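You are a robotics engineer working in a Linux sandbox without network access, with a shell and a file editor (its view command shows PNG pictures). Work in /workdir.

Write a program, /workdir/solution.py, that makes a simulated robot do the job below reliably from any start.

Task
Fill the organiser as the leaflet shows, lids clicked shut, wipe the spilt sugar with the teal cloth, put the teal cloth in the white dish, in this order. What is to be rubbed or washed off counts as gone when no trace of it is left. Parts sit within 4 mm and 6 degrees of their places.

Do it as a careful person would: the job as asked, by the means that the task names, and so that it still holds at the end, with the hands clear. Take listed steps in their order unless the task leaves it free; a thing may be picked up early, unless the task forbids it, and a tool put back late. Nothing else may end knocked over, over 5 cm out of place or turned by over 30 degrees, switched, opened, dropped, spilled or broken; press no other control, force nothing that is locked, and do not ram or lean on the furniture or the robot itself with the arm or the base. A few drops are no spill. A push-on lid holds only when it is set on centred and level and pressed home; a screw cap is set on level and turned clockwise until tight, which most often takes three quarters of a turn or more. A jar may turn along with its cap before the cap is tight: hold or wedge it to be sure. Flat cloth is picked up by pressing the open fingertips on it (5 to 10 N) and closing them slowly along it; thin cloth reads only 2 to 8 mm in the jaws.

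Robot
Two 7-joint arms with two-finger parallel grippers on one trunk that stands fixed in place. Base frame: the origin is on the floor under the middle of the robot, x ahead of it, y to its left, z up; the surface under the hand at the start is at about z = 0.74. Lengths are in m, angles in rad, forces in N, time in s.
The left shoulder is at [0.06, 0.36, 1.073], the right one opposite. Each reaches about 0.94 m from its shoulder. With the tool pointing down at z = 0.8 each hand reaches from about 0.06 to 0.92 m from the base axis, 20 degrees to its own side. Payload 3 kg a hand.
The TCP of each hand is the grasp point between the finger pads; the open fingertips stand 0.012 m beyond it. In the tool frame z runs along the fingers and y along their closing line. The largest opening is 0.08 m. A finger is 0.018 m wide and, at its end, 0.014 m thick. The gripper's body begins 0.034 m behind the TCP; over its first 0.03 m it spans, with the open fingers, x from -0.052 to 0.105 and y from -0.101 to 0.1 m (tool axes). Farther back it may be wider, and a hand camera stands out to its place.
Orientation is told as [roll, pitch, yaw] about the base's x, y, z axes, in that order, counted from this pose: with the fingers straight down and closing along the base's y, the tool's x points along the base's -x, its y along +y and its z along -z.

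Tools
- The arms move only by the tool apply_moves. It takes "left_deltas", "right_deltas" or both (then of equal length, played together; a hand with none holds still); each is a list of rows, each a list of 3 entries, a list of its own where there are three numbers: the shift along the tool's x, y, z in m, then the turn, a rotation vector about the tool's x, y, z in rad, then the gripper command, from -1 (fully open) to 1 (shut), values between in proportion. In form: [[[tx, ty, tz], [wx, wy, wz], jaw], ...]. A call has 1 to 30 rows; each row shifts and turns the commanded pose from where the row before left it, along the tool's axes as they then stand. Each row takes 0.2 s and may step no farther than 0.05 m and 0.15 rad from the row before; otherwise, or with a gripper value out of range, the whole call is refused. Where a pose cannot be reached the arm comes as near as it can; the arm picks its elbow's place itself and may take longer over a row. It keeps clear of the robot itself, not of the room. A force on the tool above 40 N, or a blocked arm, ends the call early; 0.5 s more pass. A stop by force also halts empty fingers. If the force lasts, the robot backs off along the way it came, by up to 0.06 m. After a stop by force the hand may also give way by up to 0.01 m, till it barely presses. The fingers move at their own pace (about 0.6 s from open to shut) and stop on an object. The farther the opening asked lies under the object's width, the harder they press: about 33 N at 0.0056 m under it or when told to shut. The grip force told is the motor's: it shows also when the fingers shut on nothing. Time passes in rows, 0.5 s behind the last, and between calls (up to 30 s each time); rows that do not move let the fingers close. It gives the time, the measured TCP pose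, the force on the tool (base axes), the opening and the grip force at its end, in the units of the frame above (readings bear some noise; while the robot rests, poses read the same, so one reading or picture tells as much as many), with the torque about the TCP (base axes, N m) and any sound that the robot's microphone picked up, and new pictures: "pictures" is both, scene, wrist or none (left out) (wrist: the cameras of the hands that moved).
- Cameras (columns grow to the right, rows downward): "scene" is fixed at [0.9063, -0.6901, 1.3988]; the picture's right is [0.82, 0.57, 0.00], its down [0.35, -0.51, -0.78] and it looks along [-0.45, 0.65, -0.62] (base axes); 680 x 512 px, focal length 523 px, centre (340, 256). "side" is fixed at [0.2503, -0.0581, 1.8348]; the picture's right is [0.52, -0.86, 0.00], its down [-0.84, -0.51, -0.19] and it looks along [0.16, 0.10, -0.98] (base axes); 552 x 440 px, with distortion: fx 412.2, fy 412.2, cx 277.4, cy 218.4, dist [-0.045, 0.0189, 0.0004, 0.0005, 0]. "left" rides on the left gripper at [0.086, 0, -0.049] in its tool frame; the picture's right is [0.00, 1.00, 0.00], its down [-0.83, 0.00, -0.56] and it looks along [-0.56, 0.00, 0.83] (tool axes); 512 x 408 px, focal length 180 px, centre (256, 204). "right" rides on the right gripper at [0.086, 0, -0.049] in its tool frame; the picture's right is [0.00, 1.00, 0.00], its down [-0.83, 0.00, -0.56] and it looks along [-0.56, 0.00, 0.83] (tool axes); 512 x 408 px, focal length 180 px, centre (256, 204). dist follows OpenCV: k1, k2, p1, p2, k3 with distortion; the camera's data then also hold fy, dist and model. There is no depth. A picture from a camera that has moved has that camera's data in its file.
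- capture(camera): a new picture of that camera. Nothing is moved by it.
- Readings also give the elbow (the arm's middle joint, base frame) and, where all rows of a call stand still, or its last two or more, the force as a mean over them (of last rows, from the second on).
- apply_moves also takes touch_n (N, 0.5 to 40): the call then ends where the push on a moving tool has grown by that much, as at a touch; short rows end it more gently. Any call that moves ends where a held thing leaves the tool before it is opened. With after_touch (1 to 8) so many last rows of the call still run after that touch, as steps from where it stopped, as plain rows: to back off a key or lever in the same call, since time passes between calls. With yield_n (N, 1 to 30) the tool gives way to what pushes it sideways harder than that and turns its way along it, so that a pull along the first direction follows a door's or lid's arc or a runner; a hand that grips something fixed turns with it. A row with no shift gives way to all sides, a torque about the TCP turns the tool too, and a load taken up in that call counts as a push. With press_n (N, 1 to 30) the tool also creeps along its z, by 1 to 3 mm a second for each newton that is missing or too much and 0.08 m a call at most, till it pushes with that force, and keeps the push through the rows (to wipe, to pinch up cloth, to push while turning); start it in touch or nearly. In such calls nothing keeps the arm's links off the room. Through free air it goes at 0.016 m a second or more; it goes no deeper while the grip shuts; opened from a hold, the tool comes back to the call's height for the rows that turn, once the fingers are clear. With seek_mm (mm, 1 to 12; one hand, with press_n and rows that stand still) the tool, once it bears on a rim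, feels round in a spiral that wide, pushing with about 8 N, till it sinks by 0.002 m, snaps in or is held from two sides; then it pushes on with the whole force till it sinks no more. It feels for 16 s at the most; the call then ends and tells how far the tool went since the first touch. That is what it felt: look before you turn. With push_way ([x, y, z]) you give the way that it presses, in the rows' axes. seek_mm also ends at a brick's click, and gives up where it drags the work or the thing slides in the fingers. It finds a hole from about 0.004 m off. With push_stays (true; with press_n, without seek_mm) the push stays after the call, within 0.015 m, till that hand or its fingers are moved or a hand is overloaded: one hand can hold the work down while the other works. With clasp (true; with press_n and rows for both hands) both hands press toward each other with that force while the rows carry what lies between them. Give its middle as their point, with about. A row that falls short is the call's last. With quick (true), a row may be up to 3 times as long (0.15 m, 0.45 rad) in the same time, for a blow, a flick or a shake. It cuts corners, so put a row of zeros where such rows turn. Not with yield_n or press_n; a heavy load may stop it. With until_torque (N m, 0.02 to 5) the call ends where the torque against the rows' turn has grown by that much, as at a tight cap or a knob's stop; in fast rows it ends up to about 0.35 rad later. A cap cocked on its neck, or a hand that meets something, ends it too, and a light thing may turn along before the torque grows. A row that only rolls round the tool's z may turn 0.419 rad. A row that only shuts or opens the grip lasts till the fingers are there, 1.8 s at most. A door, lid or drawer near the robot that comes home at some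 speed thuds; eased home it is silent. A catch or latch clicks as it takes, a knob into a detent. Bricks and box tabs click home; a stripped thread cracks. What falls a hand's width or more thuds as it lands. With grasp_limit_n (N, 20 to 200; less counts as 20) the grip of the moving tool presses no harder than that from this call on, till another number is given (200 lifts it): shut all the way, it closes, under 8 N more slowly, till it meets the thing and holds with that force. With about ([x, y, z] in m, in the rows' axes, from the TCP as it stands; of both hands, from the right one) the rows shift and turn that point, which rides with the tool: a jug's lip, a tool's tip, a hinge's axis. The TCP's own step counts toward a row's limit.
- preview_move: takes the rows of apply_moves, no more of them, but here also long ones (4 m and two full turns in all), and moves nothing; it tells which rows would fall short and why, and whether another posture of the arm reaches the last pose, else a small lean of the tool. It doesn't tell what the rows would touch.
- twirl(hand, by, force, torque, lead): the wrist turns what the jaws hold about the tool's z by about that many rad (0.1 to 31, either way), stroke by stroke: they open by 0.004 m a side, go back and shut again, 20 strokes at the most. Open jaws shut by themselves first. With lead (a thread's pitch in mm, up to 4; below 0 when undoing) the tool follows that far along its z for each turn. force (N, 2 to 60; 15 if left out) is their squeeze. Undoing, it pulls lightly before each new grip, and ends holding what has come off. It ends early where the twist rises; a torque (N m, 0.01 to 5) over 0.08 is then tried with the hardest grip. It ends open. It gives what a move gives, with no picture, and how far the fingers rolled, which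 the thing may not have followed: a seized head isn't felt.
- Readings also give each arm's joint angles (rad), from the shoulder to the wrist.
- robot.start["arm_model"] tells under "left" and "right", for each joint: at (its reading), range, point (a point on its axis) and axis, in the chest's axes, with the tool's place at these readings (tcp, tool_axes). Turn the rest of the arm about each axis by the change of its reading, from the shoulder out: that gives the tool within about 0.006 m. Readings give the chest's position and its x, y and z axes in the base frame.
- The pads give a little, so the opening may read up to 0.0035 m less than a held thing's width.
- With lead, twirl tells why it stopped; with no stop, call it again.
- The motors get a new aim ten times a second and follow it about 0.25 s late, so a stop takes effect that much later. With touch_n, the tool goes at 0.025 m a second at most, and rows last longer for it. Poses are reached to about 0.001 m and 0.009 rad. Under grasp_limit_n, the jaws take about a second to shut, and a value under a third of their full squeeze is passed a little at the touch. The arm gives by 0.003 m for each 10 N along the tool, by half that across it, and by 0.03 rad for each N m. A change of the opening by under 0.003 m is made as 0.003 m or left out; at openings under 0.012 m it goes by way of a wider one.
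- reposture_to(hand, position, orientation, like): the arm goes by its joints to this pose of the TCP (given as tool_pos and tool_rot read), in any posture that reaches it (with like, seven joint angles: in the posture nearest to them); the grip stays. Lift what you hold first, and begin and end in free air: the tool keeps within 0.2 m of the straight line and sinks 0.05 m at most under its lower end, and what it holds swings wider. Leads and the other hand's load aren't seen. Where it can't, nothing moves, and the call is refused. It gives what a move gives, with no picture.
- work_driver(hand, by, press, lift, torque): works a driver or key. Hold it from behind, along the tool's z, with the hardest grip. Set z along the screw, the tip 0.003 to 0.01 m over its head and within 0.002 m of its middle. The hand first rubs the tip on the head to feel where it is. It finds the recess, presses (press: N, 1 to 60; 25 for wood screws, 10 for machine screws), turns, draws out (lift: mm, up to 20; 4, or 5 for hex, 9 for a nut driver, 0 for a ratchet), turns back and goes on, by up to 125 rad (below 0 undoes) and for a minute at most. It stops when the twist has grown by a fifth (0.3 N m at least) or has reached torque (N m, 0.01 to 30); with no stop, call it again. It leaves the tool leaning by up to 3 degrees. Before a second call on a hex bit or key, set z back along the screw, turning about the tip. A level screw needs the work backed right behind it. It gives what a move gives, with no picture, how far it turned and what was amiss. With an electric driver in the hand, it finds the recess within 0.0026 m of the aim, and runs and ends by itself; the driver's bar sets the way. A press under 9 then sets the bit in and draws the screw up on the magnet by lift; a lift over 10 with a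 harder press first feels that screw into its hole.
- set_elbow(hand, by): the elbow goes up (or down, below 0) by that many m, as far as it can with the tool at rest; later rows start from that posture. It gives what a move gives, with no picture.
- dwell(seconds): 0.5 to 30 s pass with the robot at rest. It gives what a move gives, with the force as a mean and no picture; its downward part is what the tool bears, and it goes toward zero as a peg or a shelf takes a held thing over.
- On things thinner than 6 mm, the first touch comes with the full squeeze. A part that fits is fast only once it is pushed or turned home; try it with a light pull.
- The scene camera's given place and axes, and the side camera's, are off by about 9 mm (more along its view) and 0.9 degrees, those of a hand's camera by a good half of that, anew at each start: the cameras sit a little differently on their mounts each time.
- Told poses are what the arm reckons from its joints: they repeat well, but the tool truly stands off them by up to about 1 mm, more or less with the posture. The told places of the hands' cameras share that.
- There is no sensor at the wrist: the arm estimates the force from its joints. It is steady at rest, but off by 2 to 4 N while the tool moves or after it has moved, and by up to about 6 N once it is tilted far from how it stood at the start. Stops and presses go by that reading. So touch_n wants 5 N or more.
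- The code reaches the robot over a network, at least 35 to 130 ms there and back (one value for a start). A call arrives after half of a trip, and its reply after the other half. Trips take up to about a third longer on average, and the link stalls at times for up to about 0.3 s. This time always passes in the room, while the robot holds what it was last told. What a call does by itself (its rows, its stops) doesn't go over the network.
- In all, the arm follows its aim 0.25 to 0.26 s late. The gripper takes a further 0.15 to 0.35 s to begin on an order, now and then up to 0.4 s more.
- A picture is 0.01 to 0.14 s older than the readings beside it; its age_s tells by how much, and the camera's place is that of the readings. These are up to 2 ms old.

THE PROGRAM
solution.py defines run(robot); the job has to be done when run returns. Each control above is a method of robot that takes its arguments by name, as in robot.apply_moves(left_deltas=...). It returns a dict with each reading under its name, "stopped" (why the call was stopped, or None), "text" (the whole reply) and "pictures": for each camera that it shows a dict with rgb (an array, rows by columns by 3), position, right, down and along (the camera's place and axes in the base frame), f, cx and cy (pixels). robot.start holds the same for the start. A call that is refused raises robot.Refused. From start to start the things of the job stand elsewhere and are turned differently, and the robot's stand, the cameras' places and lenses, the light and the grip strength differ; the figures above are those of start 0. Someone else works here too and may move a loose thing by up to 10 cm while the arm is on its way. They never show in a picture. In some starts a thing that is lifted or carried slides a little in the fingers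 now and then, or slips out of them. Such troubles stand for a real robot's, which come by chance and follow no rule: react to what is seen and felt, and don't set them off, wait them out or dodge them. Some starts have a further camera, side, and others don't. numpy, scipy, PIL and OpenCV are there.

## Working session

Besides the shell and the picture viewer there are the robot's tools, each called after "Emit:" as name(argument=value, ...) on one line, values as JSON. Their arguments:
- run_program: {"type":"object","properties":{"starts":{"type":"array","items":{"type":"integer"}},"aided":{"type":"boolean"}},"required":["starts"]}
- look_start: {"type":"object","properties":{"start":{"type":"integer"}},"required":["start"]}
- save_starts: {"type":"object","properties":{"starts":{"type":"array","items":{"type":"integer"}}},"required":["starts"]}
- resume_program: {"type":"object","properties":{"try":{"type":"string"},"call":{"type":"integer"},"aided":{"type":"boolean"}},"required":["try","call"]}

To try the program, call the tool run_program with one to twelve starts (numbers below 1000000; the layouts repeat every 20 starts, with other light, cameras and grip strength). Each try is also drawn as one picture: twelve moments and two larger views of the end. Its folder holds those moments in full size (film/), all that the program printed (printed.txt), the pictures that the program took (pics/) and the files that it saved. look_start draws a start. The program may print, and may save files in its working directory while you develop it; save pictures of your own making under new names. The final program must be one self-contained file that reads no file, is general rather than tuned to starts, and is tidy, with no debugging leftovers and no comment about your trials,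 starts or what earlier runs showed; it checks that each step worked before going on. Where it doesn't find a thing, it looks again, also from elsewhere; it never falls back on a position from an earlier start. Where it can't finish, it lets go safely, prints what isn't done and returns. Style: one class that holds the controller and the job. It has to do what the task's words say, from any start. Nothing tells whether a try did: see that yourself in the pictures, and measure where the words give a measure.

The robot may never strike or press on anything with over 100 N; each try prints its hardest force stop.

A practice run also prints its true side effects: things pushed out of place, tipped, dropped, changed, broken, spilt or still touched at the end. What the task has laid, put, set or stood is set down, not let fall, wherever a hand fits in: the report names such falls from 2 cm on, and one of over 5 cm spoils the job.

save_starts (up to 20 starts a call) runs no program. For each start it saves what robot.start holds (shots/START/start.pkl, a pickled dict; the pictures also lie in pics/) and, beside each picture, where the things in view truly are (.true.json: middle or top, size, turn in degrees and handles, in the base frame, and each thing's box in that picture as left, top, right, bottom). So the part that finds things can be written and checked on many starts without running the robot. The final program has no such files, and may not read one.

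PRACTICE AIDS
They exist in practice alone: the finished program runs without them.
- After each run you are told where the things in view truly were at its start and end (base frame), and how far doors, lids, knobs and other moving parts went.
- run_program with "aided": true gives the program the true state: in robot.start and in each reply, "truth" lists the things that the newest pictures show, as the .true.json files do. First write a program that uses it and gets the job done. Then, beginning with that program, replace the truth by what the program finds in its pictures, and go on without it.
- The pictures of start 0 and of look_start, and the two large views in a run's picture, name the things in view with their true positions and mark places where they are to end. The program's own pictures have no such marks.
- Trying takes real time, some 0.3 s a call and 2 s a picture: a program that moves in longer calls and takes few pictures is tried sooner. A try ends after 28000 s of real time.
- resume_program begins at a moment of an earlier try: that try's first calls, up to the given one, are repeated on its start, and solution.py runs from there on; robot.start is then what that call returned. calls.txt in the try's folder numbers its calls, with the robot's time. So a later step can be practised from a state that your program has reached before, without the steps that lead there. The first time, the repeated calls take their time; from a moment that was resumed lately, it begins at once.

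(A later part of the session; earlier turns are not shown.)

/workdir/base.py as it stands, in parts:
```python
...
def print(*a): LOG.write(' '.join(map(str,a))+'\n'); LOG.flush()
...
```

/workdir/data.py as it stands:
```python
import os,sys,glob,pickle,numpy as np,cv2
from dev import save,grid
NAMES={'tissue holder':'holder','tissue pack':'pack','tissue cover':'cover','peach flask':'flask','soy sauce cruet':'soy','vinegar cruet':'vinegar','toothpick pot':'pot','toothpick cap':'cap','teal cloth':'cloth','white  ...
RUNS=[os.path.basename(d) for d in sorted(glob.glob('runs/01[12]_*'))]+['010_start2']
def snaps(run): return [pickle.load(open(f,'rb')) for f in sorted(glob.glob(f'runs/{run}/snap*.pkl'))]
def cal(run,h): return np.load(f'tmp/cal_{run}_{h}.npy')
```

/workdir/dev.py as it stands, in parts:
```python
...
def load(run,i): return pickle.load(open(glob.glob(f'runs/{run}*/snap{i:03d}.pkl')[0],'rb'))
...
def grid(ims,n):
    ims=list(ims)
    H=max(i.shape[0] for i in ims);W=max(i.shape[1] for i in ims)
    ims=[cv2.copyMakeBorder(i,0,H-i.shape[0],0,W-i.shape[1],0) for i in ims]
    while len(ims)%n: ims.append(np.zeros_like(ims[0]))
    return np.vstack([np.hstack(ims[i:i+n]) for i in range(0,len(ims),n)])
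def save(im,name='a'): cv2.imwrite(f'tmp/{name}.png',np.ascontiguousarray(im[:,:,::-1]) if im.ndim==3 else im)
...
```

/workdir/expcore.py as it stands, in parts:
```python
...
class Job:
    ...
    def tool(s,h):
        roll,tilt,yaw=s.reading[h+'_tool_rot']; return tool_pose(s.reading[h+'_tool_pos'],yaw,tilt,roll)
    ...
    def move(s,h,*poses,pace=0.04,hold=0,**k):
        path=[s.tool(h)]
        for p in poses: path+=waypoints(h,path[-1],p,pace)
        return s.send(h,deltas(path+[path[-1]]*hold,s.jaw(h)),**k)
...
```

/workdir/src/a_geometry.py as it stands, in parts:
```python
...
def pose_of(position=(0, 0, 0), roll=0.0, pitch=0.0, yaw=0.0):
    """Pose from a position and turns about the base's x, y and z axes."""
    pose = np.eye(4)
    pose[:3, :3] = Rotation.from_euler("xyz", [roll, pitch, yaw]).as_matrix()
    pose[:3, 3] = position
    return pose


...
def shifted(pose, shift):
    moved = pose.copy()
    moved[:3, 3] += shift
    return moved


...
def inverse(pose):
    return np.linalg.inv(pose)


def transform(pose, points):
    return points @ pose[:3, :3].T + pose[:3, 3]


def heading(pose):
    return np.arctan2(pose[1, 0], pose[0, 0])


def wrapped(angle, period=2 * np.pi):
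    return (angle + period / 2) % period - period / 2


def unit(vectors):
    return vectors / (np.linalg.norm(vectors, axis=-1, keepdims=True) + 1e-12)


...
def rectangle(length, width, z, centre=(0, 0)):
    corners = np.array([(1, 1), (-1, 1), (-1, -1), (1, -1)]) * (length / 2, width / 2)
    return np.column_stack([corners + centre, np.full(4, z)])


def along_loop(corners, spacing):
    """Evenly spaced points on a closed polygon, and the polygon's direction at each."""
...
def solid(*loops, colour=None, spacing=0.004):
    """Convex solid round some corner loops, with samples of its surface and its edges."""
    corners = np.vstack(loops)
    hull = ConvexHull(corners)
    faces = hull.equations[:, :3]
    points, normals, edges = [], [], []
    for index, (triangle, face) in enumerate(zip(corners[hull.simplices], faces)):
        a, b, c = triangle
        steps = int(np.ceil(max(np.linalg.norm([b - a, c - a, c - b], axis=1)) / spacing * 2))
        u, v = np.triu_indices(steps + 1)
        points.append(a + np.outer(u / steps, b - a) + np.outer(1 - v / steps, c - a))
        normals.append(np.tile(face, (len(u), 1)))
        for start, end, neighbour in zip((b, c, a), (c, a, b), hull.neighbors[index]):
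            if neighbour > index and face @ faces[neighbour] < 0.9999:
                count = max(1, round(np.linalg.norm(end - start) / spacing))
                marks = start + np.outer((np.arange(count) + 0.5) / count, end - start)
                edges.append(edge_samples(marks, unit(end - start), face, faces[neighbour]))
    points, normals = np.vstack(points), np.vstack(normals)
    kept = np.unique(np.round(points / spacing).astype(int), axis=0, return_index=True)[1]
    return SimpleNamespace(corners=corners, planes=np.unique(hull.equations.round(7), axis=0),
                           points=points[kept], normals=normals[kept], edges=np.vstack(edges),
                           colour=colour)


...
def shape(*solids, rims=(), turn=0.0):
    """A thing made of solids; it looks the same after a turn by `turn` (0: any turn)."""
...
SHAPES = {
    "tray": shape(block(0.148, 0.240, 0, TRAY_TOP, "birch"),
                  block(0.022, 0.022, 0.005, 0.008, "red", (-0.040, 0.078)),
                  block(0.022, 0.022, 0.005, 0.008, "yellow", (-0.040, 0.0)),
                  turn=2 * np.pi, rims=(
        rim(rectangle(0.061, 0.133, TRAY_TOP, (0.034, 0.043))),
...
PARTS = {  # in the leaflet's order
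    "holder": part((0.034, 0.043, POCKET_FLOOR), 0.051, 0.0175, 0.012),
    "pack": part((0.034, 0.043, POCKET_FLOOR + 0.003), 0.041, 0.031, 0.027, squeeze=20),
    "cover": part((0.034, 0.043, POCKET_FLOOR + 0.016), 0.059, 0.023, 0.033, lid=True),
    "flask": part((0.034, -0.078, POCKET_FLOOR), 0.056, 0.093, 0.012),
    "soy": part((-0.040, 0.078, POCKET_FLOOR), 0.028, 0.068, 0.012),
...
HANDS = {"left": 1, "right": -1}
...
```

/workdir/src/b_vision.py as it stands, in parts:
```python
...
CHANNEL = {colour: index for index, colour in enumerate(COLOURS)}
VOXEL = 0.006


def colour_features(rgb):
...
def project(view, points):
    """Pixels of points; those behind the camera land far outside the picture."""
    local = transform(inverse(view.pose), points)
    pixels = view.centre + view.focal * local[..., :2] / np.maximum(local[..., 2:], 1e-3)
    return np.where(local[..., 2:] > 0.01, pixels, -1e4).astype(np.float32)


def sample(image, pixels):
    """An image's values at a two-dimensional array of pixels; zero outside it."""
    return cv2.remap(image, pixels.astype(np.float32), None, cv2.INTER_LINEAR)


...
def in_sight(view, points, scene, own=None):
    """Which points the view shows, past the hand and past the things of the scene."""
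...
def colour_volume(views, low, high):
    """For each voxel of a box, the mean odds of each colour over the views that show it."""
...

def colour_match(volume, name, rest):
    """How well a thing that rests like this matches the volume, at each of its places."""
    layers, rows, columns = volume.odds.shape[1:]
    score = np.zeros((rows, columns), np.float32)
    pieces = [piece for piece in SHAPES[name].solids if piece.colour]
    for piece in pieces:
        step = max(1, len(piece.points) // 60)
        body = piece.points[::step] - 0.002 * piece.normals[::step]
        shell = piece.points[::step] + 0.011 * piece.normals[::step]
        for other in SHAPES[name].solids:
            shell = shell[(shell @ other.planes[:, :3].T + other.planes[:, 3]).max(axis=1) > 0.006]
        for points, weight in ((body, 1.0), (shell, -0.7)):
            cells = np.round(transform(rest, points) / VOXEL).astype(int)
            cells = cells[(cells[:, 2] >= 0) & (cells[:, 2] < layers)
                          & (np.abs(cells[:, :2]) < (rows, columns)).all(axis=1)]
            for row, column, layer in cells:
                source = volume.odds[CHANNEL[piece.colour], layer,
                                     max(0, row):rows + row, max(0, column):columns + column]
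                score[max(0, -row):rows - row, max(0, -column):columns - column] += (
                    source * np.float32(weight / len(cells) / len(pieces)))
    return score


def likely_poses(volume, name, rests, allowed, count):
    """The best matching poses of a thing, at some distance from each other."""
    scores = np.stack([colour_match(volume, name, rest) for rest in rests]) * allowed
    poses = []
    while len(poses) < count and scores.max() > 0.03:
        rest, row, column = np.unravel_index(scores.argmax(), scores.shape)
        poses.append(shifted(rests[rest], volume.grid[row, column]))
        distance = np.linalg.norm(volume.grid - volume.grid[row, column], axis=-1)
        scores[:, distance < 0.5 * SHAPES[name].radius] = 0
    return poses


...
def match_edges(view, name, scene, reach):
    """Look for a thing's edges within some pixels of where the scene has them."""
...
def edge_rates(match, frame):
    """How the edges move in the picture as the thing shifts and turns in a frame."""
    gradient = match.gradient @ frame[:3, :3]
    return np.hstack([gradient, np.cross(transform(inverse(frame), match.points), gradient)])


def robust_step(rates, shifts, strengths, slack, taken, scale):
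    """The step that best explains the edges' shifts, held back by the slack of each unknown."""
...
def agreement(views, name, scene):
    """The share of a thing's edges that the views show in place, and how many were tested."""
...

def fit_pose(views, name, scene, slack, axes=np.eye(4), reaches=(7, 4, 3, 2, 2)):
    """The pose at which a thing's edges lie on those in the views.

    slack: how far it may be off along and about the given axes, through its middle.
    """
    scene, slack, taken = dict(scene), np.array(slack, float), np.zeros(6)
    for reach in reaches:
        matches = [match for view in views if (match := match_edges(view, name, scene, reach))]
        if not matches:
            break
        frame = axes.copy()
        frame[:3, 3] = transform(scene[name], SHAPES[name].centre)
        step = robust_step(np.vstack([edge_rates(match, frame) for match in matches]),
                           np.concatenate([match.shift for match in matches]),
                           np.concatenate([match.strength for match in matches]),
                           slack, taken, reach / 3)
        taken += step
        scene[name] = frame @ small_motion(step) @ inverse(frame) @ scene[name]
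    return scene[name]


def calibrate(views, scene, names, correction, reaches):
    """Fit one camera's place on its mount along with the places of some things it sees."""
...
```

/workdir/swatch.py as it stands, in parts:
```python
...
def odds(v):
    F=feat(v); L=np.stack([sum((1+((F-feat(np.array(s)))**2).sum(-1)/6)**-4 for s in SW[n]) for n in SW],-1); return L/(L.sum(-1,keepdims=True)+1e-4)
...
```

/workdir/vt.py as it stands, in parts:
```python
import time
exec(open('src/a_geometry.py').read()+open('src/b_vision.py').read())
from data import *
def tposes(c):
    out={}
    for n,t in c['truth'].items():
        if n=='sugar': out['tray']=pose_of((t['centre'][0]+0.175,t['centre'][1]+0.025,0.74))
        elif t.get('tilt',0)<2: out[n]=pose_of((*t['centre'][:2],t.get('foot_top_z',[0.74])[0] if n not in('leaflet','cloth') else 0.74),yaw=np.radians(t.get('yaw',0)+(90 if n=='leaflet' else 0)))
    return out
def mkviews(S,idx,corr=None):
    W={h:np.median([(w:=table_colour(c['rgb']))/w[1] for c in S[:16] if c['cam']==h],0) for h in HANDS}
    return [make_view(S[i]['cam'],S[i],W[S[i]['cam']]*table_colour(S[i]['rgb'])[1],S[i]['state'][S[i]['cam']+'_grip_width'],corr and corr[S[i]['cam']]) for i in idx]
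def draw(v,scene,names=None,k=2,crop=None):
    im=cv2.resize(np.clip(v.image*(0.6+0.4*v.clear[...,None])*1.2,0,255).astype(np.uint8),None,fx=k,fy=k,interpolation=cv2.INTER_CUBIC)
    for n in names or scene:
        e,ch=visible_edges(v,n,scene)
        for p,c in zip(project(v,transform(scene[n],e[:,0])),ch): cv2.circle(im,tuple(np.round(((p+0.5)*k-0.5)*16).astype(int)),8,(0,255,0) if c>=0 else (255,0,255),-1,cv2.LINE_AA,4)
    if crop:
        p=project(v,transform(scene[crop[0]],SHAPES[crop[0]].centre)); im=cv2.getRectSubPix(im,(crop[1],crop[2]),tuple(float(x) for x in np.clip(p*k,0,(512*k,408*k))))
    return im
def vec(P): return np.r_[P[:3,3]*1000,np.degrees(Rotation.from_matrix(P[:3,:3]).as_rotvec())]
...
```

```bash
cd /workdir && cat > mkc.py <<'E'
from vt import *
import pickle
out={}
for run in RUNS:
    S=snaps(run); out[run]={}
    for h in HANDS:
        idx=[i for i in range(16) if S[i]['cam']==h and S[i]['tag'] in('survey','calib')]
        V=mkviews(S,idx)
        vol=colour_volume(V[:3],(0.15,-0.7,0.74),(1.1,0.7,0.78))
        P=likely_poses(vol,'tray',[pose_of(yaw=y) for y in np.arange(36)*np.pi/18],1,1)[0]
        c,sc=calibrate(V,{'tray':P},['tray'],np.eye(4),(10,8,6,4,3,2,2,2))
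        out[run][h]=c; out[run]['tray']=sc['tray']
pickle.dump(out,open('tmp/traycal.pkl','wb'))
E
time python mkc.py
cat > tv2.py <<'E'
from vt import *
C=pickle.load(open('tmp/traycal.pkl','rb'))
def rests(n,step=np.pi/18):
    t=SHAPES[n].turn
    return [pose_of(yaw=y) for y in (np.arange(0,t-0.01,step) if t else [0])]
for run in RUNS[:int(sys.argv[1]) if len(sys.argv)>1 else 99]:
    S=snaps(run); T=tposes(S[15]); t0=time.time()
    idx=[i for i in range(16) if S[i]['tag'] in('survey',)]
    V=mkviews(S,idx,C[run]); 
    vol=colour_volume(V,(0.15,-0.75,0.74),(1.15,0.75,0.88))
    print(run,'vol %.1f'%(time.time()-t0))
    for n in SHAPES:
        if n in('tray','leaflet'): continue
        t0=time.time()
        line=''
        for P in likely_poses(vol,n,rests(n),1,3):
            F=fit_pose(V,n,{'tray':C[run]['tray'],n:P},(0.01,0.01,0,0,0,0.2 if SHAPES[n].turn else 0),reaches=(4,3,2,2))
            d=(F-T[n])[:2,3]*1000; a=np.degrees(wrapped(heading(F)-heading(T[n]),SHAPES[n].turn)) if SHAPES[n].turn else 0
            line+=' | %s (%.0f,%.0f,%.0f) %.2f'%('OK' if np.hypot(*d)<15 else '--',*d,a,agreement(V,n,{'tray':C[run]['tray'],n:F})[0])
        print('  %-8s'%n,line,'%.1fs'%(time.time()-t0))
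E
python tv2.py 4
```

```text
011_start1 vol 0.7
  dish      | -- (-2,-22,81) 0.17 | -- (263,301,19) 0.16 | -- (283,223,-74) 0.18 0.1s
  cloth     | -- (1,25,4) 0.29 | -- (-19,66,31) 0.12 | -- (-41,24,-31) 0.10 0.1s
  holder    | OK (0,-1,1) 0.52 | -- (-561,91,-55) 0.13 | -- (-567,133,-57) 0.19 0.1s
  pack      | OK (0,1,-0) 0.56 | -- (8,-22,-0) 0.40 | -- (-11,31,0) 0.37 0.1s
  cover     | -- (-442,252,4) 0.22 | -- (-443,-469,4) 0.17 | -- (-442,169,4) 0.19 0.1s
  flask     | OK (1,-1,0) 0.49 | -- (203,184,0) 0.15 | -- (-341,-326,0) 0.09 0.1s
  soy       | OK (1,-1,0) 0.60 | OK (1,-5,0) 0.47 | -- (2,26,0) 0.16 0.1s
  vinegar   | OK (0,0,0) 0.49 | OK (5,-9,0) 0.26 | -- (-8,27,0) 0.16 0.1s
  pot       | OK (1,-0,0) 0.46 | -- (-3,27,0) 0.16 | OK (1,-0,0) 0.46 0.1s
  cap       | OK (0,-0,0) 0.58 | -- (365,-138,0) 0.30 | -- (612,-222,0) 0.11 0.0s
011_start10 vol 0.7
  dish      | OK (4,-5,-90) 0.38 | -- (-9,-50,0) 0.24 | -- (-164,-307,-80) 0.23 0.1s
  cloth     | -- (1,25,4) 0.28 | -- (-30,-3,0) 0.22 | -- (-3,73,5) 0.17 0.1s
  holder    | OK (-1,-1,0) 0.60 | -- (-198,-162,-41) 0.28 | -- (-410,-495,-52) 0.13 0.1s
  pack      | OK (-11,6,0) 0.41 | -- (655,-157,-48) 0.05 | -- (628,397,-66) 0.25 0.1s
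  cover     | -- (-206,-325,-14) 0.26 | -- (-206,-407,-14) 0.27 | -- (-206,-561,-14) 0.29 0.1s
  flask     | OK (-0,1,0) 0.54 | -- (-242,422,0) 0.09 | -- (-242,-99,0) 0.12 0.1s
  soy       | OK (-0,1,0) 0.56 | -- (3,-20,0) 0.16 | -- (-23,205,0) 0.21 0.1s
  vinegar   | OK (-1,1,0) 0.58 | -- (9,12,0) 0.14 | -- (15,-10,0) 0.14 0.1s
  pot       | OK (-0,0,0) 0.47 | -- (8,22,0) 0.18 | -- (11,-14,0) 0.18 0.1s
  cap       | OK (-1,0,0) 0.65 | -- (618,223,0) 0.21 | -- (284,137,0) 0.29 0.0s
011_start6 vol 0.7
  dish      | -- (1,-31,-85) 0.17 | -- (237,363,23) 0.28 | -- (227,542,4) 0.19 0.1s
  cloth     | -- (0,26,3) 0.31 | -- (-34,30,-41) 0.12 | -- (-17,69,27) 0.16 0.1s
  holder    | OK (-1,1,-1) 0.52 | -- (-627,353,-63) 0.16 | -- (-150,97,-60) 0.33 0.1s
  pack      | OK (-1,0,1) 0.54 | -- (551,604,68) 0.07 | -- (522,608,4) 0.07 0.1s
  cover     | -- (151,-94,59) 0.40 | -- (-477,156,-3) 0.19 | -- (-478,203,-3) 0.24 0.1s
  flask     | OK (-0,1,0) 0.52 | -- (-384,0,0) 0.18 | -- (-378,171,0) 0.11 0.1s
  soy       | OK (-1,1,0) 0.54 | -- (47,-67,0) 0.23 | -- (-1,-25,0) 0.17 0.1s
  vinegar   | OK (-1,0,0) 0.49 | OK (3,-11,0) 0.28 | -- (-7,29,0) 0.16 0.1s
  pot       | OK (-0,1,0) 0.50 | -- (7,29,0) 0.20 | OK (-0,-1,0) 0.51 0.1s
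  cap       | -- (600,84,0) 0.16 | -- (596,212,0) 0.16 | -- (611,77,0) 0.15 0.0s
012_start23 vol 0.7
  dish      | -- (1,-28,-89) 0.21 | -- (-24,21,-50) 0.12 | -- (386,474,81) 0.20 0.1s
  cloth     | -- (2,27,4) 0.26 | -- (-32,-2,-5) 0.20 | -- (-41,35,-41) 0.09 0.1s
  holder    | OK (1,-1,1) 0.54 | -- (3,105,9) 0.32 | -- (-397,260,84) 0.15 0.2s
  pack      | OK (1,0,-0) 0.62 | -- (607,467,-85) 0.02 | -- (637,485,-85) 0.02 0.1s
  cover     | -- (-388,-438,75) 0.26 | -- (-388,-397,75) 0.26 | -- (-388,-355,75) 0.27 0.1s
  flask     | OK (1,0,0) 0.52 | -- (-233,390,0) 0.09 | -- (-232,-126,0) 0.11 0.1s
  soy       | OK (-0,0,0) 0.53 | -- (-4,29,0) 0.16 | -- (-60,268,0) 0.21 0.1s
  vinegar   | OK (0,0,0) 0.45 | OK (-1,-14,0) 0.20 | -- (22,-4,0) 0.11 0.1s
  pot       | OK (0,0,0) 0.45 | -- (8,20,0) 0.19 | -- (19,4,0) 0.15 0.1s
  cap       | OK (0,-0,0) 0.59 | -- (399,50,0) 0.31 | -- (398,432,0) 0.24 0.0s
real	0m21.954s
user	0m29.868s
sys	0m3.329s
```

```bash
cd /workdir && cat > tv3.py <<'E'
from vt import *
C=pickle.load(open('tmp/traycal.pkl','rb'))
ims=[]
for run in [RUNS[i] for i in map(int,sys.argv[1:])]:
    S=snaps(run); T=tposes(S[15])
    idx=[i for i in range(16) if S[i]['tag'] in('survey',)]
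    V=mkviews(S,idx,C[run]); 
    g=np.stack(np.meshgrid(np.arange(1.2,0.1,-0.003),np.arange(0.9,-0.9,-0.003),[0.74],indexing='ij'),-1)[:,:,0]
    tot=sum(sample(np.dstack([v.image*v.clear[...,None],v.clear,v.odds[...,0]*v.clear]),project(v,g)) for v in V)
    ims.append(np.clip(tot[...,:3]/(tot[...,3:4]+1e-3),0,255).astype(np.uint8))
    ims.append(np.repeat((255*tot[...,4:]/(tot[...,3:4]+1e-3)).astype(np.uint8),3,2))
    print(run,S[15]['truth']['cloth'],S[15]['truth']['dish'],S[15]['truth']['sugar'])
save(grid(ims,2))
E
python tv3.py 0 1 2
```

```text
011_start1 {'name': 'teal cloth', 'centre': [0.478, 0.241, 0.745], 'corners': [[0.424, 0.293, 0.741], [0.43, 0.183, 0.741], [0.537, 0.189, 0.743], [0.533, 0.297, 0.748]], 'top_z': 0.759, 'own_corners': [[0.424, 0.293, 0.741], [0.421, 0.287, 0.744], [0.421, 0.286, 0.746], [0.429, 0.291, 0.749]], 'lies_open': 0.28} {'name': 'white dish', 'centre': [0.678, -0.415, 0.748], 'size': [0.17, 0.16, 0.016], 'yaw': -93.0, 'tilt': 0, 'foot_top_z': [0.74, 0.756]} {'name': 'spilt sugar', 'centre': [0.495, -0.1, 0.74], 'size': [0.14, 0.09, 0.001], 'yaw': 90.0, 'tilt': 0, 'foot_top_z': [0.74, 0.741]}
011_start10 {'name': 'teal cloth', 'centre': [0.328, 0.341, 0.745], 'corners': [[0.274, 0.393, 0.741], [0.28, 0.283, 0.741], [0.387, 0.289, 0.743], [0.383, 0.397, 0.748]], 'top_z': 0.759, 'own_corners': [[0.274, 0.393, 0.741], [0.271, 0.387, 0.744], [0.271, 0.386, 0.746], [0.279, 0.391, 0.749]], 'lies_open': 0.28} {'name': 'white dish', 'centre': [0.473, -0.367, 0.748], 'size': [0.17, 0.16, 0.016], 'yaw': 170.0, 'tilt': 0, 'foot_top_z': [0.74, 0.756]} {'name': 'spilt sugar', 'centre': [0.345, 0.0, 0.74], 'size': [0.14, 0.09, 0.001], 'yaw': 90.0, 'tilt': 0, 'foot_top_z': [0.74, 0.741]}
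011_start6 {'name': 'teal cloth', 'centre': [0.528, 0.191, 0.745], 'corners': [[0.474, 0.243, 0.741], [0.48, 0.133, 0.741], [0.588, 0.138, 0.743], [0.583, 0.247, 0.748]], 'top_z': 0.759, 'own_corners': [[0.474, 0.243, 0.741], [0.472, 0.237, 0.744], [0.471, 0.235, 0.746], [0.479, 0.241, 0.749]], 'lies_open': 0.28} {'name': 'white dish', 'centre': [0.761, -0.44, 0.748], 'size': [0.17, 0.16, 0.016], 'yaw': -101.0, 'tilt': 0, 'foot_top_z': [0.74, 0.756]} {'name': 'spilt sugar', 'centre': [0.545, -0.15, 0.74], 'size': [0.14, 0.09, 0.001], 'yaw': 90.0, 'tilt': 0, 'foot_top_z': [0.74, 0.741]}
```

View /workdir/tmp/a.png

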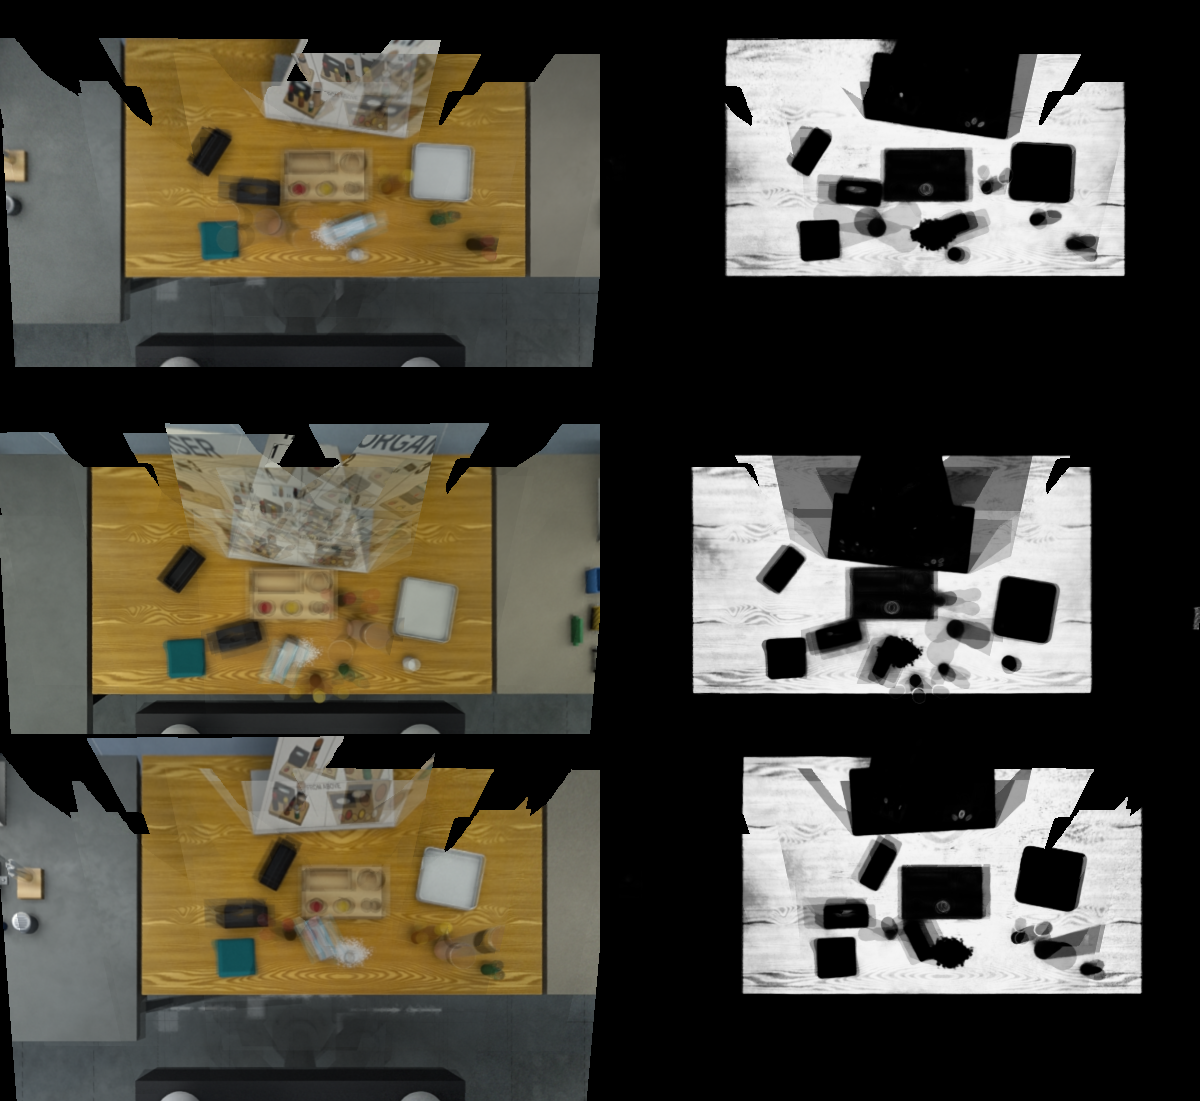

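```bash
cd /workdir && python - <<'E'
s=open('src/a_geometry.py').read()
s=s.replace("""axis=0, return_index=True)[1]
""","""axis=0, return_index=True)[1]
    kept = np.random.default_rng(0).permutation(kept)
""")
s=s.replace('''"""Convex solid round some corner loops, with samples of its surface and its edges."""''','''"""Convex solid round some corner loops, with samples of its edges and shuffled surface."""''')
open('src/a_geometry.py','w').write(s)
s=open('src/b_vision.py').read()
s=s.replace("""        step = max(1, len(piece.points) // 60)
        body = piece.points[::step] - 0.002 * piece.normals[::step]
        shell = piece.points[::step] + 0.011 * piece.normals[::step]
""","""        body = piece.points[:200] - 0.002 * piece.normals[:200]
        shell = piece.points[:200] + 0.011 * piece.normals[:200]
""")
s=s.replace('''def colour_match(''','''def table_outline(volume):
    """The corners of the smallest rectangle round the largest wooden patch."""
    wood = (volume.odds[CHANNEL["wood"], 0] > 0.6).astype(np.uint8)
    _, labels, stats, _ = cv2.connectedComponentsWithStats(cv2.erode(wood, None))
    patch = volume.grid[labels == 1 + stats[1:, cv2.CC_STAT_AREA].argmax()]
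    return cv2.boxPoints(cv2.minAreaRect(np.float32(1000 * patch[:, :2]))) / 1000


def inset(outline, points):
    """How far points lie inside a convex outline, seen from above."""
    sides = ConvexHull(outline).equations
    return -(points[..., :2] @ sides[:, :2].T + sides[:, 2]).max(axis=-1)


def colour_match(''')
open('src/b_vision.py','w').write(s)
E
cat > tv2.py <<'E'
from vt import *
C=pickle.load(open('tmp/traycal.pkl','rb'))
def rests(n,step=np.pi/18):
    t=SHAPES[n].turn
    if n=='leaflet': return [pose_of(yaw=y) for y in np.arange(-0.7,0.71,0.07)]
    return [pose_of(yaw=y) for y in (np.arange(0,t-0.01,step) if t else [0])]
for run in RUNS[:int(sys.argv[1]) if len(sys.argv)>1 else 99]:
    S=snaps(run); T=tposes(S[15]); t0=time.time()
    idx=[i for i in range(16) if S[i]['tag'] in('survey',)]
    V=mkviews(S,idx,C[run]); 
    vol=colour_volume(V,(0.15,-0.85,0.74),(1.25,0.85,0.88)); O=table_outline(vol); al=inset(O,vol.grid)>0
    print(run,'vol %.1f'%(time.time()-t0),O.min(0),O.max(0))
    for n in SHAPES:
        if n in('tray',): continue
        t0=time.time()
        line=''; oks=[]
        for P in likely_poses(vol,n,rests(n),al,3):
            F=fit_pose(V,n,{'tray':C[run]['tray'],n:P},(0.01,0.01,0,0,0,0.2 if SHAPES[n].turn else 0),reaches=(4,3,2,2) if n!='leaflet' else (12,8,6,4,3,2))
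            d=(F-T[n])[:2,3]*1000; a=np.degrees(wrapped(heading(F)-heading(T[n]),SHAPES[n].turn)) if SHAPES[n].turn else 0
            oks.append(np.hypot(*d)<3)
            line+=' | %s (%.0f,%.0f,%.0f) %.2f'%('OK' if np.hypot(*d)<15 else '--',*d,a,agreement(V,n,{'tray':C[run]['tray'],n:F})[0])
        if not oks or not oks[0] or n=='leaflet': print('  %-8s'%n,line,'%.1fs'%(time.time()-t0))
E
python tv2.py
```

```text
011_start1 vol 0.9 [ 0.38 -0.66] [1.07 0.51]
  leaflet   | OK (1,-1,-0) 0.69 | -- (-119,-147,-27) 0.14 | -- (19,-127,19) 0.20 0.2s
  cloth     | OK (3,0,4) 0.51 | -- (1,50,1) 0.23 | -- (12,-21,-29) 0.16 0.1s
011_start10 vol 0.9 [ 0.23 -0.56] [0.92 0.61]
  leaflet   | -- (128,140,-29) 0.16 | -- (52,-9,28) 0.17 | -- (107,-140,30) 0.16 0.2s
  cloth     | OK (3,-1,4) 0.54 | -- (-47,-3,-0) 0.23 | -- (-12,-35,-21) 0.13 0.1s
  cover     | -- (205,155,39) 0.34 | OK (-0,0,0) 0.68 | -- (172,181,38) 0.24 0.2s
011_start6 vol 0.8 [ 0.43 -0.71] [1.12 0.46]
  leaflet   | OK (0,1,0) 0.71 | -- (40,140,-16) 0.18 | -- (-149,-576,26) 0.13 0.2s
  cover     | -- (151,-94,59) 0.40 | OK (-1,1,-1) 0.67 | -- (178,-109,59) 0.29 0.2s
  pot       | OK (-1,8,0) 0.32 | -- (-4,28,0) 0.21 | OK (-0,-1,0) 0.51 0.1s
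  cap       | -- (408,-119,0) 0.28 | -- (586,86,0) 0.18 | -- (536,-114,0) 0.26 0.0s
012_start23 vol 0.8 [ 0.23 -0.66] [0.92 0.51]
  leaflet   | -- (50,26,16) 0.20 | -- (74,-137,37) 0.19 | -- (109,191,-19) 0.17 0.2s
  cloth     | OK (4,-0,4) 0.51 | -- (-46,-1,0) 0.23 | -- (-2,-40,-15) 0.12 0.1s
012_start24 vol 0.8 [ 0.33 -0.66] [1.03 0.51]
  leaflet   | -- (44,-38,-25) 0.18 | -- (88,93,-35) 0.18 | -- (115,281,-47) 0.20 0.2s
  cover     | -- (132,-193,-78) 0.34 | OK (-0,1,-0) 0.72 | -- (130,-157,-78) 0.29 0.2s
012_start25 vol 0.8 [ 0.43 -0.56] [1.12 0.61]
  leaflet   | OK (0,-1,-0) 0.64 | -- (24,156,-13) 0.23 | -- (143,-6,-5) 0.25 0.2s
  cover     | -- (348,244,-78) 0.24 | OK (-0,1,0) 0.65 | -- (393,256,-74) 0.28 0.2s
012_start27 vol 0.8 [ 0.38 -0.61] [1.04 0.56]
  leaflet   | -- (-54,-2,1) 0.19 | -- (-347,-213,19) 0.14 | -- (-5,155,-8) 0.23 0.2s
  cover     | -- (123,10,40) 0.42 | OK (1,1,0) 0.67 | -- (59,36,-62) 0.20 0.2s
012_start28 vol 0.8 [ 0.28 -0.62] [0.98 0.57]
  leaflet   | OK (0,-0,-0) 0.75 | -- (107,73,40) 0.16 | -- (115,-92,-17) 0.19 0.2s
  cover     | -- (153,-80,-49) 0.42 | OK (-0,0,-0) 0.71 | -- (183,-59,-49) 0.26 0.2s
012_start29 vol 0.7 [ 0.38 -0.62] [1.07 0.57]
  leaflet   | OK (-0,-0,0) 0.73 | -- (1,168,1) 0.53 | -- (-302,-270,34) 0.16 0.2s
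  cover     | -- (127,-22,-45) 0.42 | OK (-0,1,-0) 0.68 | -- (148,0,-46) 0.28 0.2s
012_start31 vol 0.8 [ 0.38 -0.66] [1.07 0.51]
  leaflet   | -- (45,22,15) 0.21 | -- (23,228,-22) 0.13 | -- (-306,-650,2) 0.08 0.2s
012_start32 vol 0.7 [ 0.33 -0.56] [1.03 0.61]
  leaflet   | -- (49,-26,-21) 0.20 | -- (98,94,-33) 0.21 | -- (-366,-437,15) 0.23 0.2s
  cloth     | OK (3,0,3) 0.56 | -- (-43,-8,10) 0.20 | -- (13,-19,-26) 0.17 0.1s
  cover     | -- (205,-79,-10) 0.42 | OK (1,1,0) 0.72 | -- (204,-40,-11) 0.29 0.2s
  cap       | -- (343,-45,0) 0.27 | OK (0,-0,0) 0.55 | -- (357,341,0) 0.25 0.1s
010_start2 vol 0.8 [ 0.28 -0.66] [0.98 0.51]
  leaflet   | OK (-0,0,-0) 0.77 | -- (87,-122,42) 0.22 | -- (12,164,-0) 0.42 0.2s
  cover     | -- (-16,-169,-46) 0.42 | OK (-0,0,-0) 0.71 | -- (8,-152,-47) 0.28 0.2s
```

```bash
cd /workdir && python - <<'E'
s=open('src/b_vision.py').read()
a=s.index('def colour_match('); b=s.index('def likely_poses(')
s=s[:a]+'''def colour_probes(name):
    """Points where a thing makes a colour likely (weight over 0) or unlikely (under 0)."""
    if name == "leaflet":
        return [(along_loop(rectangle(0.193 + 0.02 * sign, 0.42 + 0.02 * sign, 0), 0.01)[0],
                 "wood", sign) for sign in (-1, 1)]
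    probes = []
    pieces = [piece for piece in SHAPES[name].solids if piece.colour]
    for piece in pieces:
        body = piece.points[:200] - 0.002 * piece.normals[:200]
        shell = piece.points[:200] + 0.011 * piece.normals[:200]
        for other in SHAPES[name].solids:
            shell = shell[(shell @ other.planes[:, :3].T + other.planes[:, 3]).max(axis=1) > 0.006]
        probes += [(body, piece.colour, 1 / len(pieces)), (shell, piece.colour, -0.7 / len(pieces))]
    return probes


def colour_match(volume, probes, rest):
    """How well a thing that rests like this matches the volume, at each of its places."""
    layers, rows, columns = volume.odds.shape[1:]
    score = np.zeros((rows, columns), np.float32)
    for points, colour, weight in probes:
        cells = np.round(transform(rest, points) / VOXEL).astype(int)
        cells = cells[(cells[:, 2] >= 0) & (cells[:, 2] < layers)
                      & (np.abs(cells[:, :2]) < (rows, columns)).all(axis=1)]
        for row, column, layer in cells:
            source = volume.odds[CHANNEL[colour], layer,
                                 max(0, row):rows + row, max(0, column):columns + column]
            score[max(0, -row):rows - row, max(0, -column):columns - column] += (
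                source * np.float32(weight / len(cells)))
    return score


'''+s[b:]
s=s.replace("""    scores = np.stack([colour_match(volume, name, rest) for rest in rests]) * allowed
""","""    probes = colour_probes(name)
    scores = np.stack([colour_match(volume, probes, rest) for rest in rests]) * allowed
""")
s=s.replace('''def fit_pose(''','''def colouring(views, name, scene):
    """The share of a thing's surface that has its colour in the views."""
    pose, hits = scene[name], [np.zeros(10)]
    for view, piece in itertools.product(views, SHAPES[name].solids):
        points = transform(pose, piece.points[:200])
        facing = (piece.normals[:200] @ pose[:3, :3].T * unit(view.pose[:3, 3] - points)).sum(axis=1)
        points = points[(facing > 0.25) & in_sight(view, points, scene, own=name)]
        if piece.colour and len(points):
            hits.append(sample(view.odds, project(view, points)[None])[0, :, CHANNEL[piece.colour]])
    return np.concatenate(hits).mean()


def fit_pose(''')
open('src/b_vision.py','w').write(s)
E
cat > tv2.py <<'E'
from vt import *
C=pickle.load(open('tmp/traycal.pkl','rb'))
def rests(n,step=np.pi/18):
    t=SHAPES[n].turn
    if n=='leaflet': return [pose_of(yaw=y) for y in np.arange(-0.7,0.71,0.035)]
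    return [pose_of(yaw=y) for y in (np.arange(0,t-0.01,step) if t else [0])]
good={n:[] for n in SHAPES}; bad={n:[] for n in SHAPES}
for run in RUNS[:int(sys.argv[1]) if len(sys.argv)>1 else 99]:
    S=snaps(run); T=tposes(S[15]); t0=time.time()
    idx=[i for i in range(16) if S[i]['tag'] in('survey',)]
    V=mkviews(S,idx,C[run]); 
    vol=colour_volume(V,(0.15,-0.85,0.74),(1.25,0.85,0.88)); O=table_outline(vol); al=inset(O,vol.grid)>0
    sc={'tray':C[run]['tray']}
    for n in ('leaflet','dish','cloth','cover','holder','pack','flask','soy','vinegar','pot','cap'):
        for m,P in sc.items(): al&=inset(transform(P,SHAPES[m].points[::7])[:,:2],vol.grid)<0.005
        res=[]
        for P in likely_poses(vol,n,rests(n),al,4):
            F=fit_pose(V,n,{**sc,n:P},(0.01,0.01,0,0,0,0.2 if SHAPES[n].turn else 0),reaches=(4,3,2,2) if n!='leaflet' else (8,6,4,3,2))
            d=(F-T[n])[:2,3]*1000; a=np.degrees(wrapped(heading(F)-heading(T[n]),SHAPES[n].turn)) if SHAPES[n].turn else 0
            ag=agreement(V,n,{**sc,n:F})[0]; co=colouring(V,n,{**sc,n:F})
            res.append((ag*co,ag,co,np.hypot(*d),a,F))
            if np.hypot(*d)>20: bad[n].append((ag*co,ag,co,np.hypot(*d)))
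        b=max(res,key=lambda x:x[0]); sc[n]=b[-1]; good[n].append(b[:5])
        if b[3]>5: print(run,n,np.array([r[:5] for r in res]))
    print(run,'%.1f'%(time.time()-t0))
for n in good:
    if good[n]: print('%-8s'%n,'min',np.min(good[n],0)[:3],'max',np.abs(good[n]).max(0),'worst false',np.array(max(bad[n])) if bad[n] else None)
E
python tv2.py
```

```text
011_start1 4.0
011_start10 4.0
011_start6 cap [[  0.     0.     0.   586.79   0.  ]
 [  0.24   0.46   0.53 422.35   0.  ]
 [  0.11   0.22   0.5   25.11   0.  ]
 [  0.     0.     0.   612.94   0.  ]]
011_start6 3.9
012_start23 4.0
012_start24 3.9
012_start25 3.9
012_start27 4.1
012_start28 3.9
012_start29 3.8
012_start31 3.8
012_start32 3.8
010_start2 4.0
leaflet  min [0.26 0.64 0.4 ] max [0.34 0.77 0.45 1.49 0.42] worst false [  0.17   0.47   0.37 155.84]
dish     min [0.24 0.53 0.45] max [0.36 0.66 0.56 1.41 0.44] worst false [ 0.09  0.24  0.38 52.15]
cloth    min [0.41 0.47 0.82] max [0.52 0.57 0.91 3.68 3.76] worst false [ 0.17  0.28  0.61 37.88]
holder   min [0.36 0.48 0.74] max [0.47 0.59 0.84 2.38 0.96] worst false [ 0.26  0.36  0.7  30.1 ]
pack     min [0.27 0.52 0.53] max [0.37 0.63 0.62 1.16 1.03] worst false [ 0.23  0.4   0.57 25.49]
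cover    min [0.41 0.64 0.65] max [0.53 0.72 0.77 1.44 0.8 ] worst false [  0.31   0.45   0.7  189.86]
flask    min [0.22 0.49 0.42] max [0.27 0.56 0.54 1.65 0.  ] worst false [ 0.05  0.17  0.28 35.92]
soy      min [0.33 0.49 0.67] max [0.44 0.6  0.73 1.25 0.  ] worst false [ 0.08  0.22  0.38 20.21]
vinegar  min [0.32 0.46 0.7 ] max [0.45 0.58 0.79 1.4  0.  ] worst false [ 0.06  0.17  0.39 22.2 ]
pot      min [0.31 0.42 0.74] max [0.4  0.51 0.84 1.5  0.  ] worst false [ 0.08  0.19  0.43 20.68]
cap      min [0.24 0.46 0.42] max [  0.3    0.67   0.53 422.35   0.  ] worst false [  0.25   0.48   0.51 345.3 ]
```

```bash
cd /workdir && cat > tv3.py <<'E'
from vt import *
C=pickle.load(open('tmp/traycal.pkl','rb'))
run='011_start6'
S=snaps(run); T=tposes(S[15])
idx=[i for i in range(16) if S[i]['tag'] in('survey',)]
V=mkviews(S,idx,C[run]); 
print(T['cap'][:3,3],agreement(V,'cap',T),colouring(V,'cap',T))
vol=colour_volume(V,(0.15,-0.85,0.74),(1.25,0.85,0.88)); O=table_outline(vol); al=inset(O,vol.grid)>0
sc=colour_match(vol,colour_probes('cap'),np.eye(4))
print([ (p[:2,3].round(3)) for p in likely_poses(vol,'cap',[np.eye(4)],al,10)])
ims=[]
for v in V:
    p=project(v,transform(T['cap'],SHAPES['cap'].centre))
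    ims.append(cv2.resize(cv2.getRectSubPix(np.clip(v.image*1.2,0,255).astype(np.uint8),(80,80),tuple(map(float,p))),None,fx=4,fy=4,interpolation=cv2.INTER_CUBIC))
save(np.vstack([grid(ims,3),cv2.resize(np.repeat(np.clip(sc[::-1,::-1,None]*600,0,255).astype(np.uint8),3,2),(960,620))]))
E
python tv3.py
```

```text
[ 0.53 -0.15  0.74] (np.float64(0.4181948670490272), 282) 0.49890903422707006
[array([ 0.94, -0.26]), array([ 1.11, -0.06]), array([ 1.06, -0.26]), array([ 0.69, -0.5 ]), array([ 0.54, -0.17]), array([0.91, 0.12]), array([ 1.06, -0.12]), array([0.92, 0.05]), array([ 1.05, -0.26]), array([ 0.92, -0.03])]
```

View /workdir/tmp/a.png

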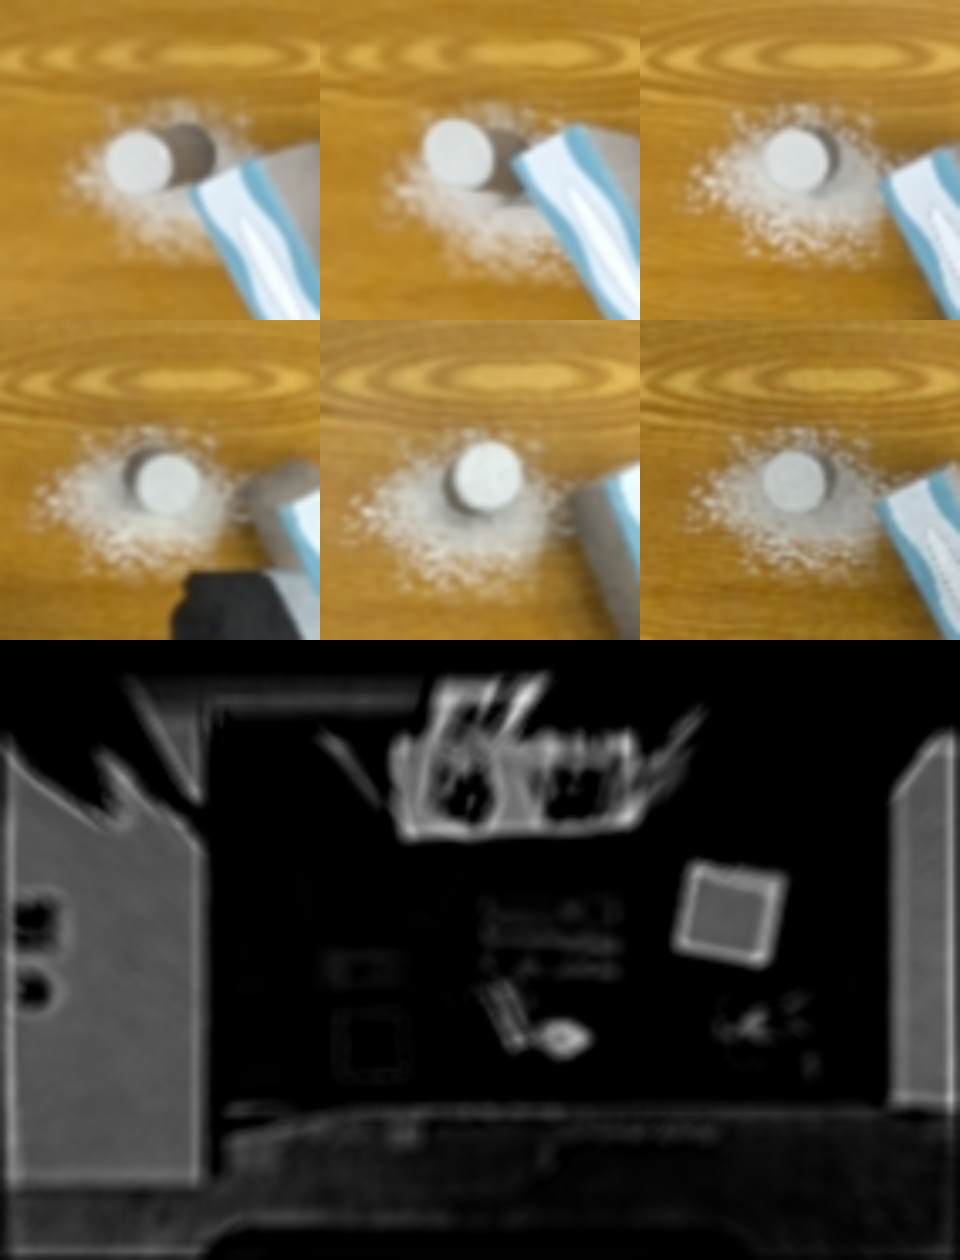

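```bash
cd /workdir && python - <<'E'
s=open('src/b_vision.py').read()
a=s.index('def fit_pose(')
s=s[:a]+'''def fit_scene(views, scene, slacks, reaches, camera_slack=FIXED, axes=np.eye(4)):
    """Move some things of a scene till their edges lie on those in the views.

    slacks: for each such thing, how far it may be off along and about the axes. With a
    camera_slack the camera moves on its mount as well. Returns the scene and that move.
    """
    scene, camera = dict(scene), np.eye(4)
    views = [SimpleNamespace(**vars(view)) for view in views]
    slack = np.concatenate([camera_slack, *slacks.values()], dtype=float)
    taken = np.zeros(len(slack))
    for reach in reaches:
        frames = [shifted(axes, transform(scene[name], SHAPES[name].centre) - axes[:3, 3])
                  for name in slacks]
        rates, matches = [], []
        for view, (index, name) in itertools.product(views, enumerate(slacks)):
            if match := match_edges(view, name, scene, reach):
                rows = np.zeros((len(match.shift), len(slacks) + 1, 6))
                rows[:, 0] = -edge_rates(match, view.pose)
                rows[:, 1 + index] = edge_rates(match, frames[index])
                rates.append(rows.reshape(len(rows), -1))
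                matches.append(match)
        if not matches:
            break
        step = robust_step(np.vstack(rates), np.concatenate([match.shift for match in matches]),
                           np.concatenate([match.strength for match in matches]),
                           slack, taken, reach / 3)
        taken += step
        camera_motion, *motions = map(small_motion, step.reshape(-1, 6))
        camera = camera @ camera_motion
        for view in views:
            view.pose = view.pose @ camera_motion
        for name, frame, motion in zip(slacks, frames, motions):
            scene[name] = frame @ motion @ inverse(frame) @ scene[name]
    return scene, camera
'''
s=s.replace("VOXEL = 0.006\n","VOXEL = 0.006\nFIXED = (0, 0, 0, 0, 0, 0)\n")
open('src/b_vision.py','w').write(s)
E
cat >> vt.py <<'E'
def fit_pose(V,n,sc,slack,reaches=(7,4,3,2,2)): return fit_scene(V,sc,{n:slack},reaches)[0][n]
E
cat > tv4.py <<'E'
from vt import *
C=pickle.load(open('tmp/traycal.pkl','rb'))
def tpose(t,n):
    h=SHAPES[n].height
    return pose_of((*t['centre'][:2],t['centre'][2]-t['size'][2]/2),yaw=np.radians(t['yaw']))
res={n:[] for n in PARTS}; ims=[]
for run in RUNS:
    S=snaps(run); 
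    for i,c in enumerate(S):
        if not c['tag'].endswith('hover') or c['state'][c['cam']+'_grip_width']<0.01: continue
        n=c['held']; T=tposes(c); T[n]=tpose(c['truth'][n],n)
        if np.linalg.norm(T[n][:2,3]-(T['tray']@PARTS[n].seat)[:2,3])>0.01: continue
        v=mkviews(S,[i],C[run])[0]
        sc=dict(T); sc['tray']=C[run]['tray']; sc[n]=shifted(T[n],v.tool[:3,0]*0.003)
        hold=(0.005,0.001,0.002,0.005,0.05,0.005)
        a,_=fit_scene([v],sc,{n:hold},(10,7,4,3,2,2),axes=v.tool)
        b,cam=fit_scene([v],sc,{'tray':FIXED,n:hold},(10,7,4,3,2,2),camera_slack=(0.002,)*3+(0.003,)*3,axes=v.tool)
        ax=pose_of(yaw=heading(v.tool))[:3,:3]
        def err(s): 
            E=T['tray']@inverse(s['tray'])@s[n]; 
            return np.r_[(E-T[n])[:3,3]@ax*1000,np.degrees(Rotation.from_matrix(E[:3,:3]@T[n][:3,:3].T).as_rotvec()@ax)]
        res[n].append(np.r_[err(a),err(b),vec(cam)[:3]])
        if run==sys.argv[1]:
            v.pose=v.pose@cam; ims.append(draw(v,b,['tray',n],k=2,crop=(n,560,440)))
for n in res:
    r=np.array(res[n]); print('%-8s'%n,len(r),'mean',r.mean(0)); print('            std ',r.std(0))
save(grid(ims,3))
E
python tv4.py 012_start25
```

```text
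holder   9 mean [ 1.72  0.2  -0.51 -0.02  0.28 -0.02  1.61 -0.14 -0.46 -0.02  0.32 -0.03  0.34  0.04  0.05]
            std  [1.13 0.88 0.28 0.03 0.21 0.17 0.52 0.36 0.34 0.03 0.23 0.13 0.67 0.7  0.57]
pack     12 mean [-3.46  0.21 -4.3  -0.    1.93 -0.02 -3.46  0.08 -4.18 -0.    1.96 -0.03  0.12  0.02 -0.13]
            std  [2.14 0.8  1.81 0.02 1.71 0.12 2.23 0.71 1.85 0.02 1.7  0.09 0.62 0.69 0.47]
cover    11 mean [ 0.34  0.21 -0.72 -0.01 -0.02 -0.06  0.49 -0.   -0.59 -0.01 -0.01 -0.04  0.16 -0.1  -0.16]
            std  [1.59 0.7  0.5  0.05 0.3  0.28 1.86 0.37 0.44 0.05 0.3  0.23 0.67 0.69 0.5 ]
flask    11 mean [-1.54  0.19 -0.63  0.03  1.22  0.   -1.3   0.19 -0.59  0.03  1.23  0.    0.05 -0.16 -0.23]
            std  [0.98 0.65 0.4  0.12 0.36 0.06 0.78 0.3  0.36 0.11 0.36 0.06 0.41 0.3  0.38]
soy      11 mean [ 2.97  0.03  1.22 -0.    0.74  0.01  3.15 -0.04  1.08 -0.    0.75  0.01  0.03 -0.2   0.13]
            std  [1.82 0.7  1.76 0.05 0.81 0.06 1.56 0.41 1.73 0.06 0.81 0.06 0.49 0.39 0.44]
vinegar  11 mean [-1.04  0.19 -0.33 -0.01  2.55  0.   -1.08  0.09 -0.29 -0.01  2.61  0.    0.13  0.04  0.13]
            std  [0.77 0.69 1.13 0.03 0.37 0.06 0.59 0.33 1.07 0.03 0.35 0.06 0.51 0.45 0.35]
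pot      11 mean [ 0.99 -0.05 -0.2  -0.   -0.26  0.01  1.45  0.04 -0.36  0.   -0.2   0.   -0.18 -0.35 -0.36]
            std  [4.2  0.22 1.25 0.03 1.95 0.06 4.07 0.21 1.13 0.03 1.99 0.06 0.3  0.23 0.51]
cap      11 mean [ 0.45 -0.01  0.36 -0.   -0.05  0.01  0.71 -0.06  0.34 -0.   -0.06  0.01  0.03 -0.17 -0.16]
            std  [0.71 0.5  0.46 0.01 0.2  0.06 0.22 0.28 0.37 0.01 0.2  0.06 0.59 0.62 0.4 ]
```

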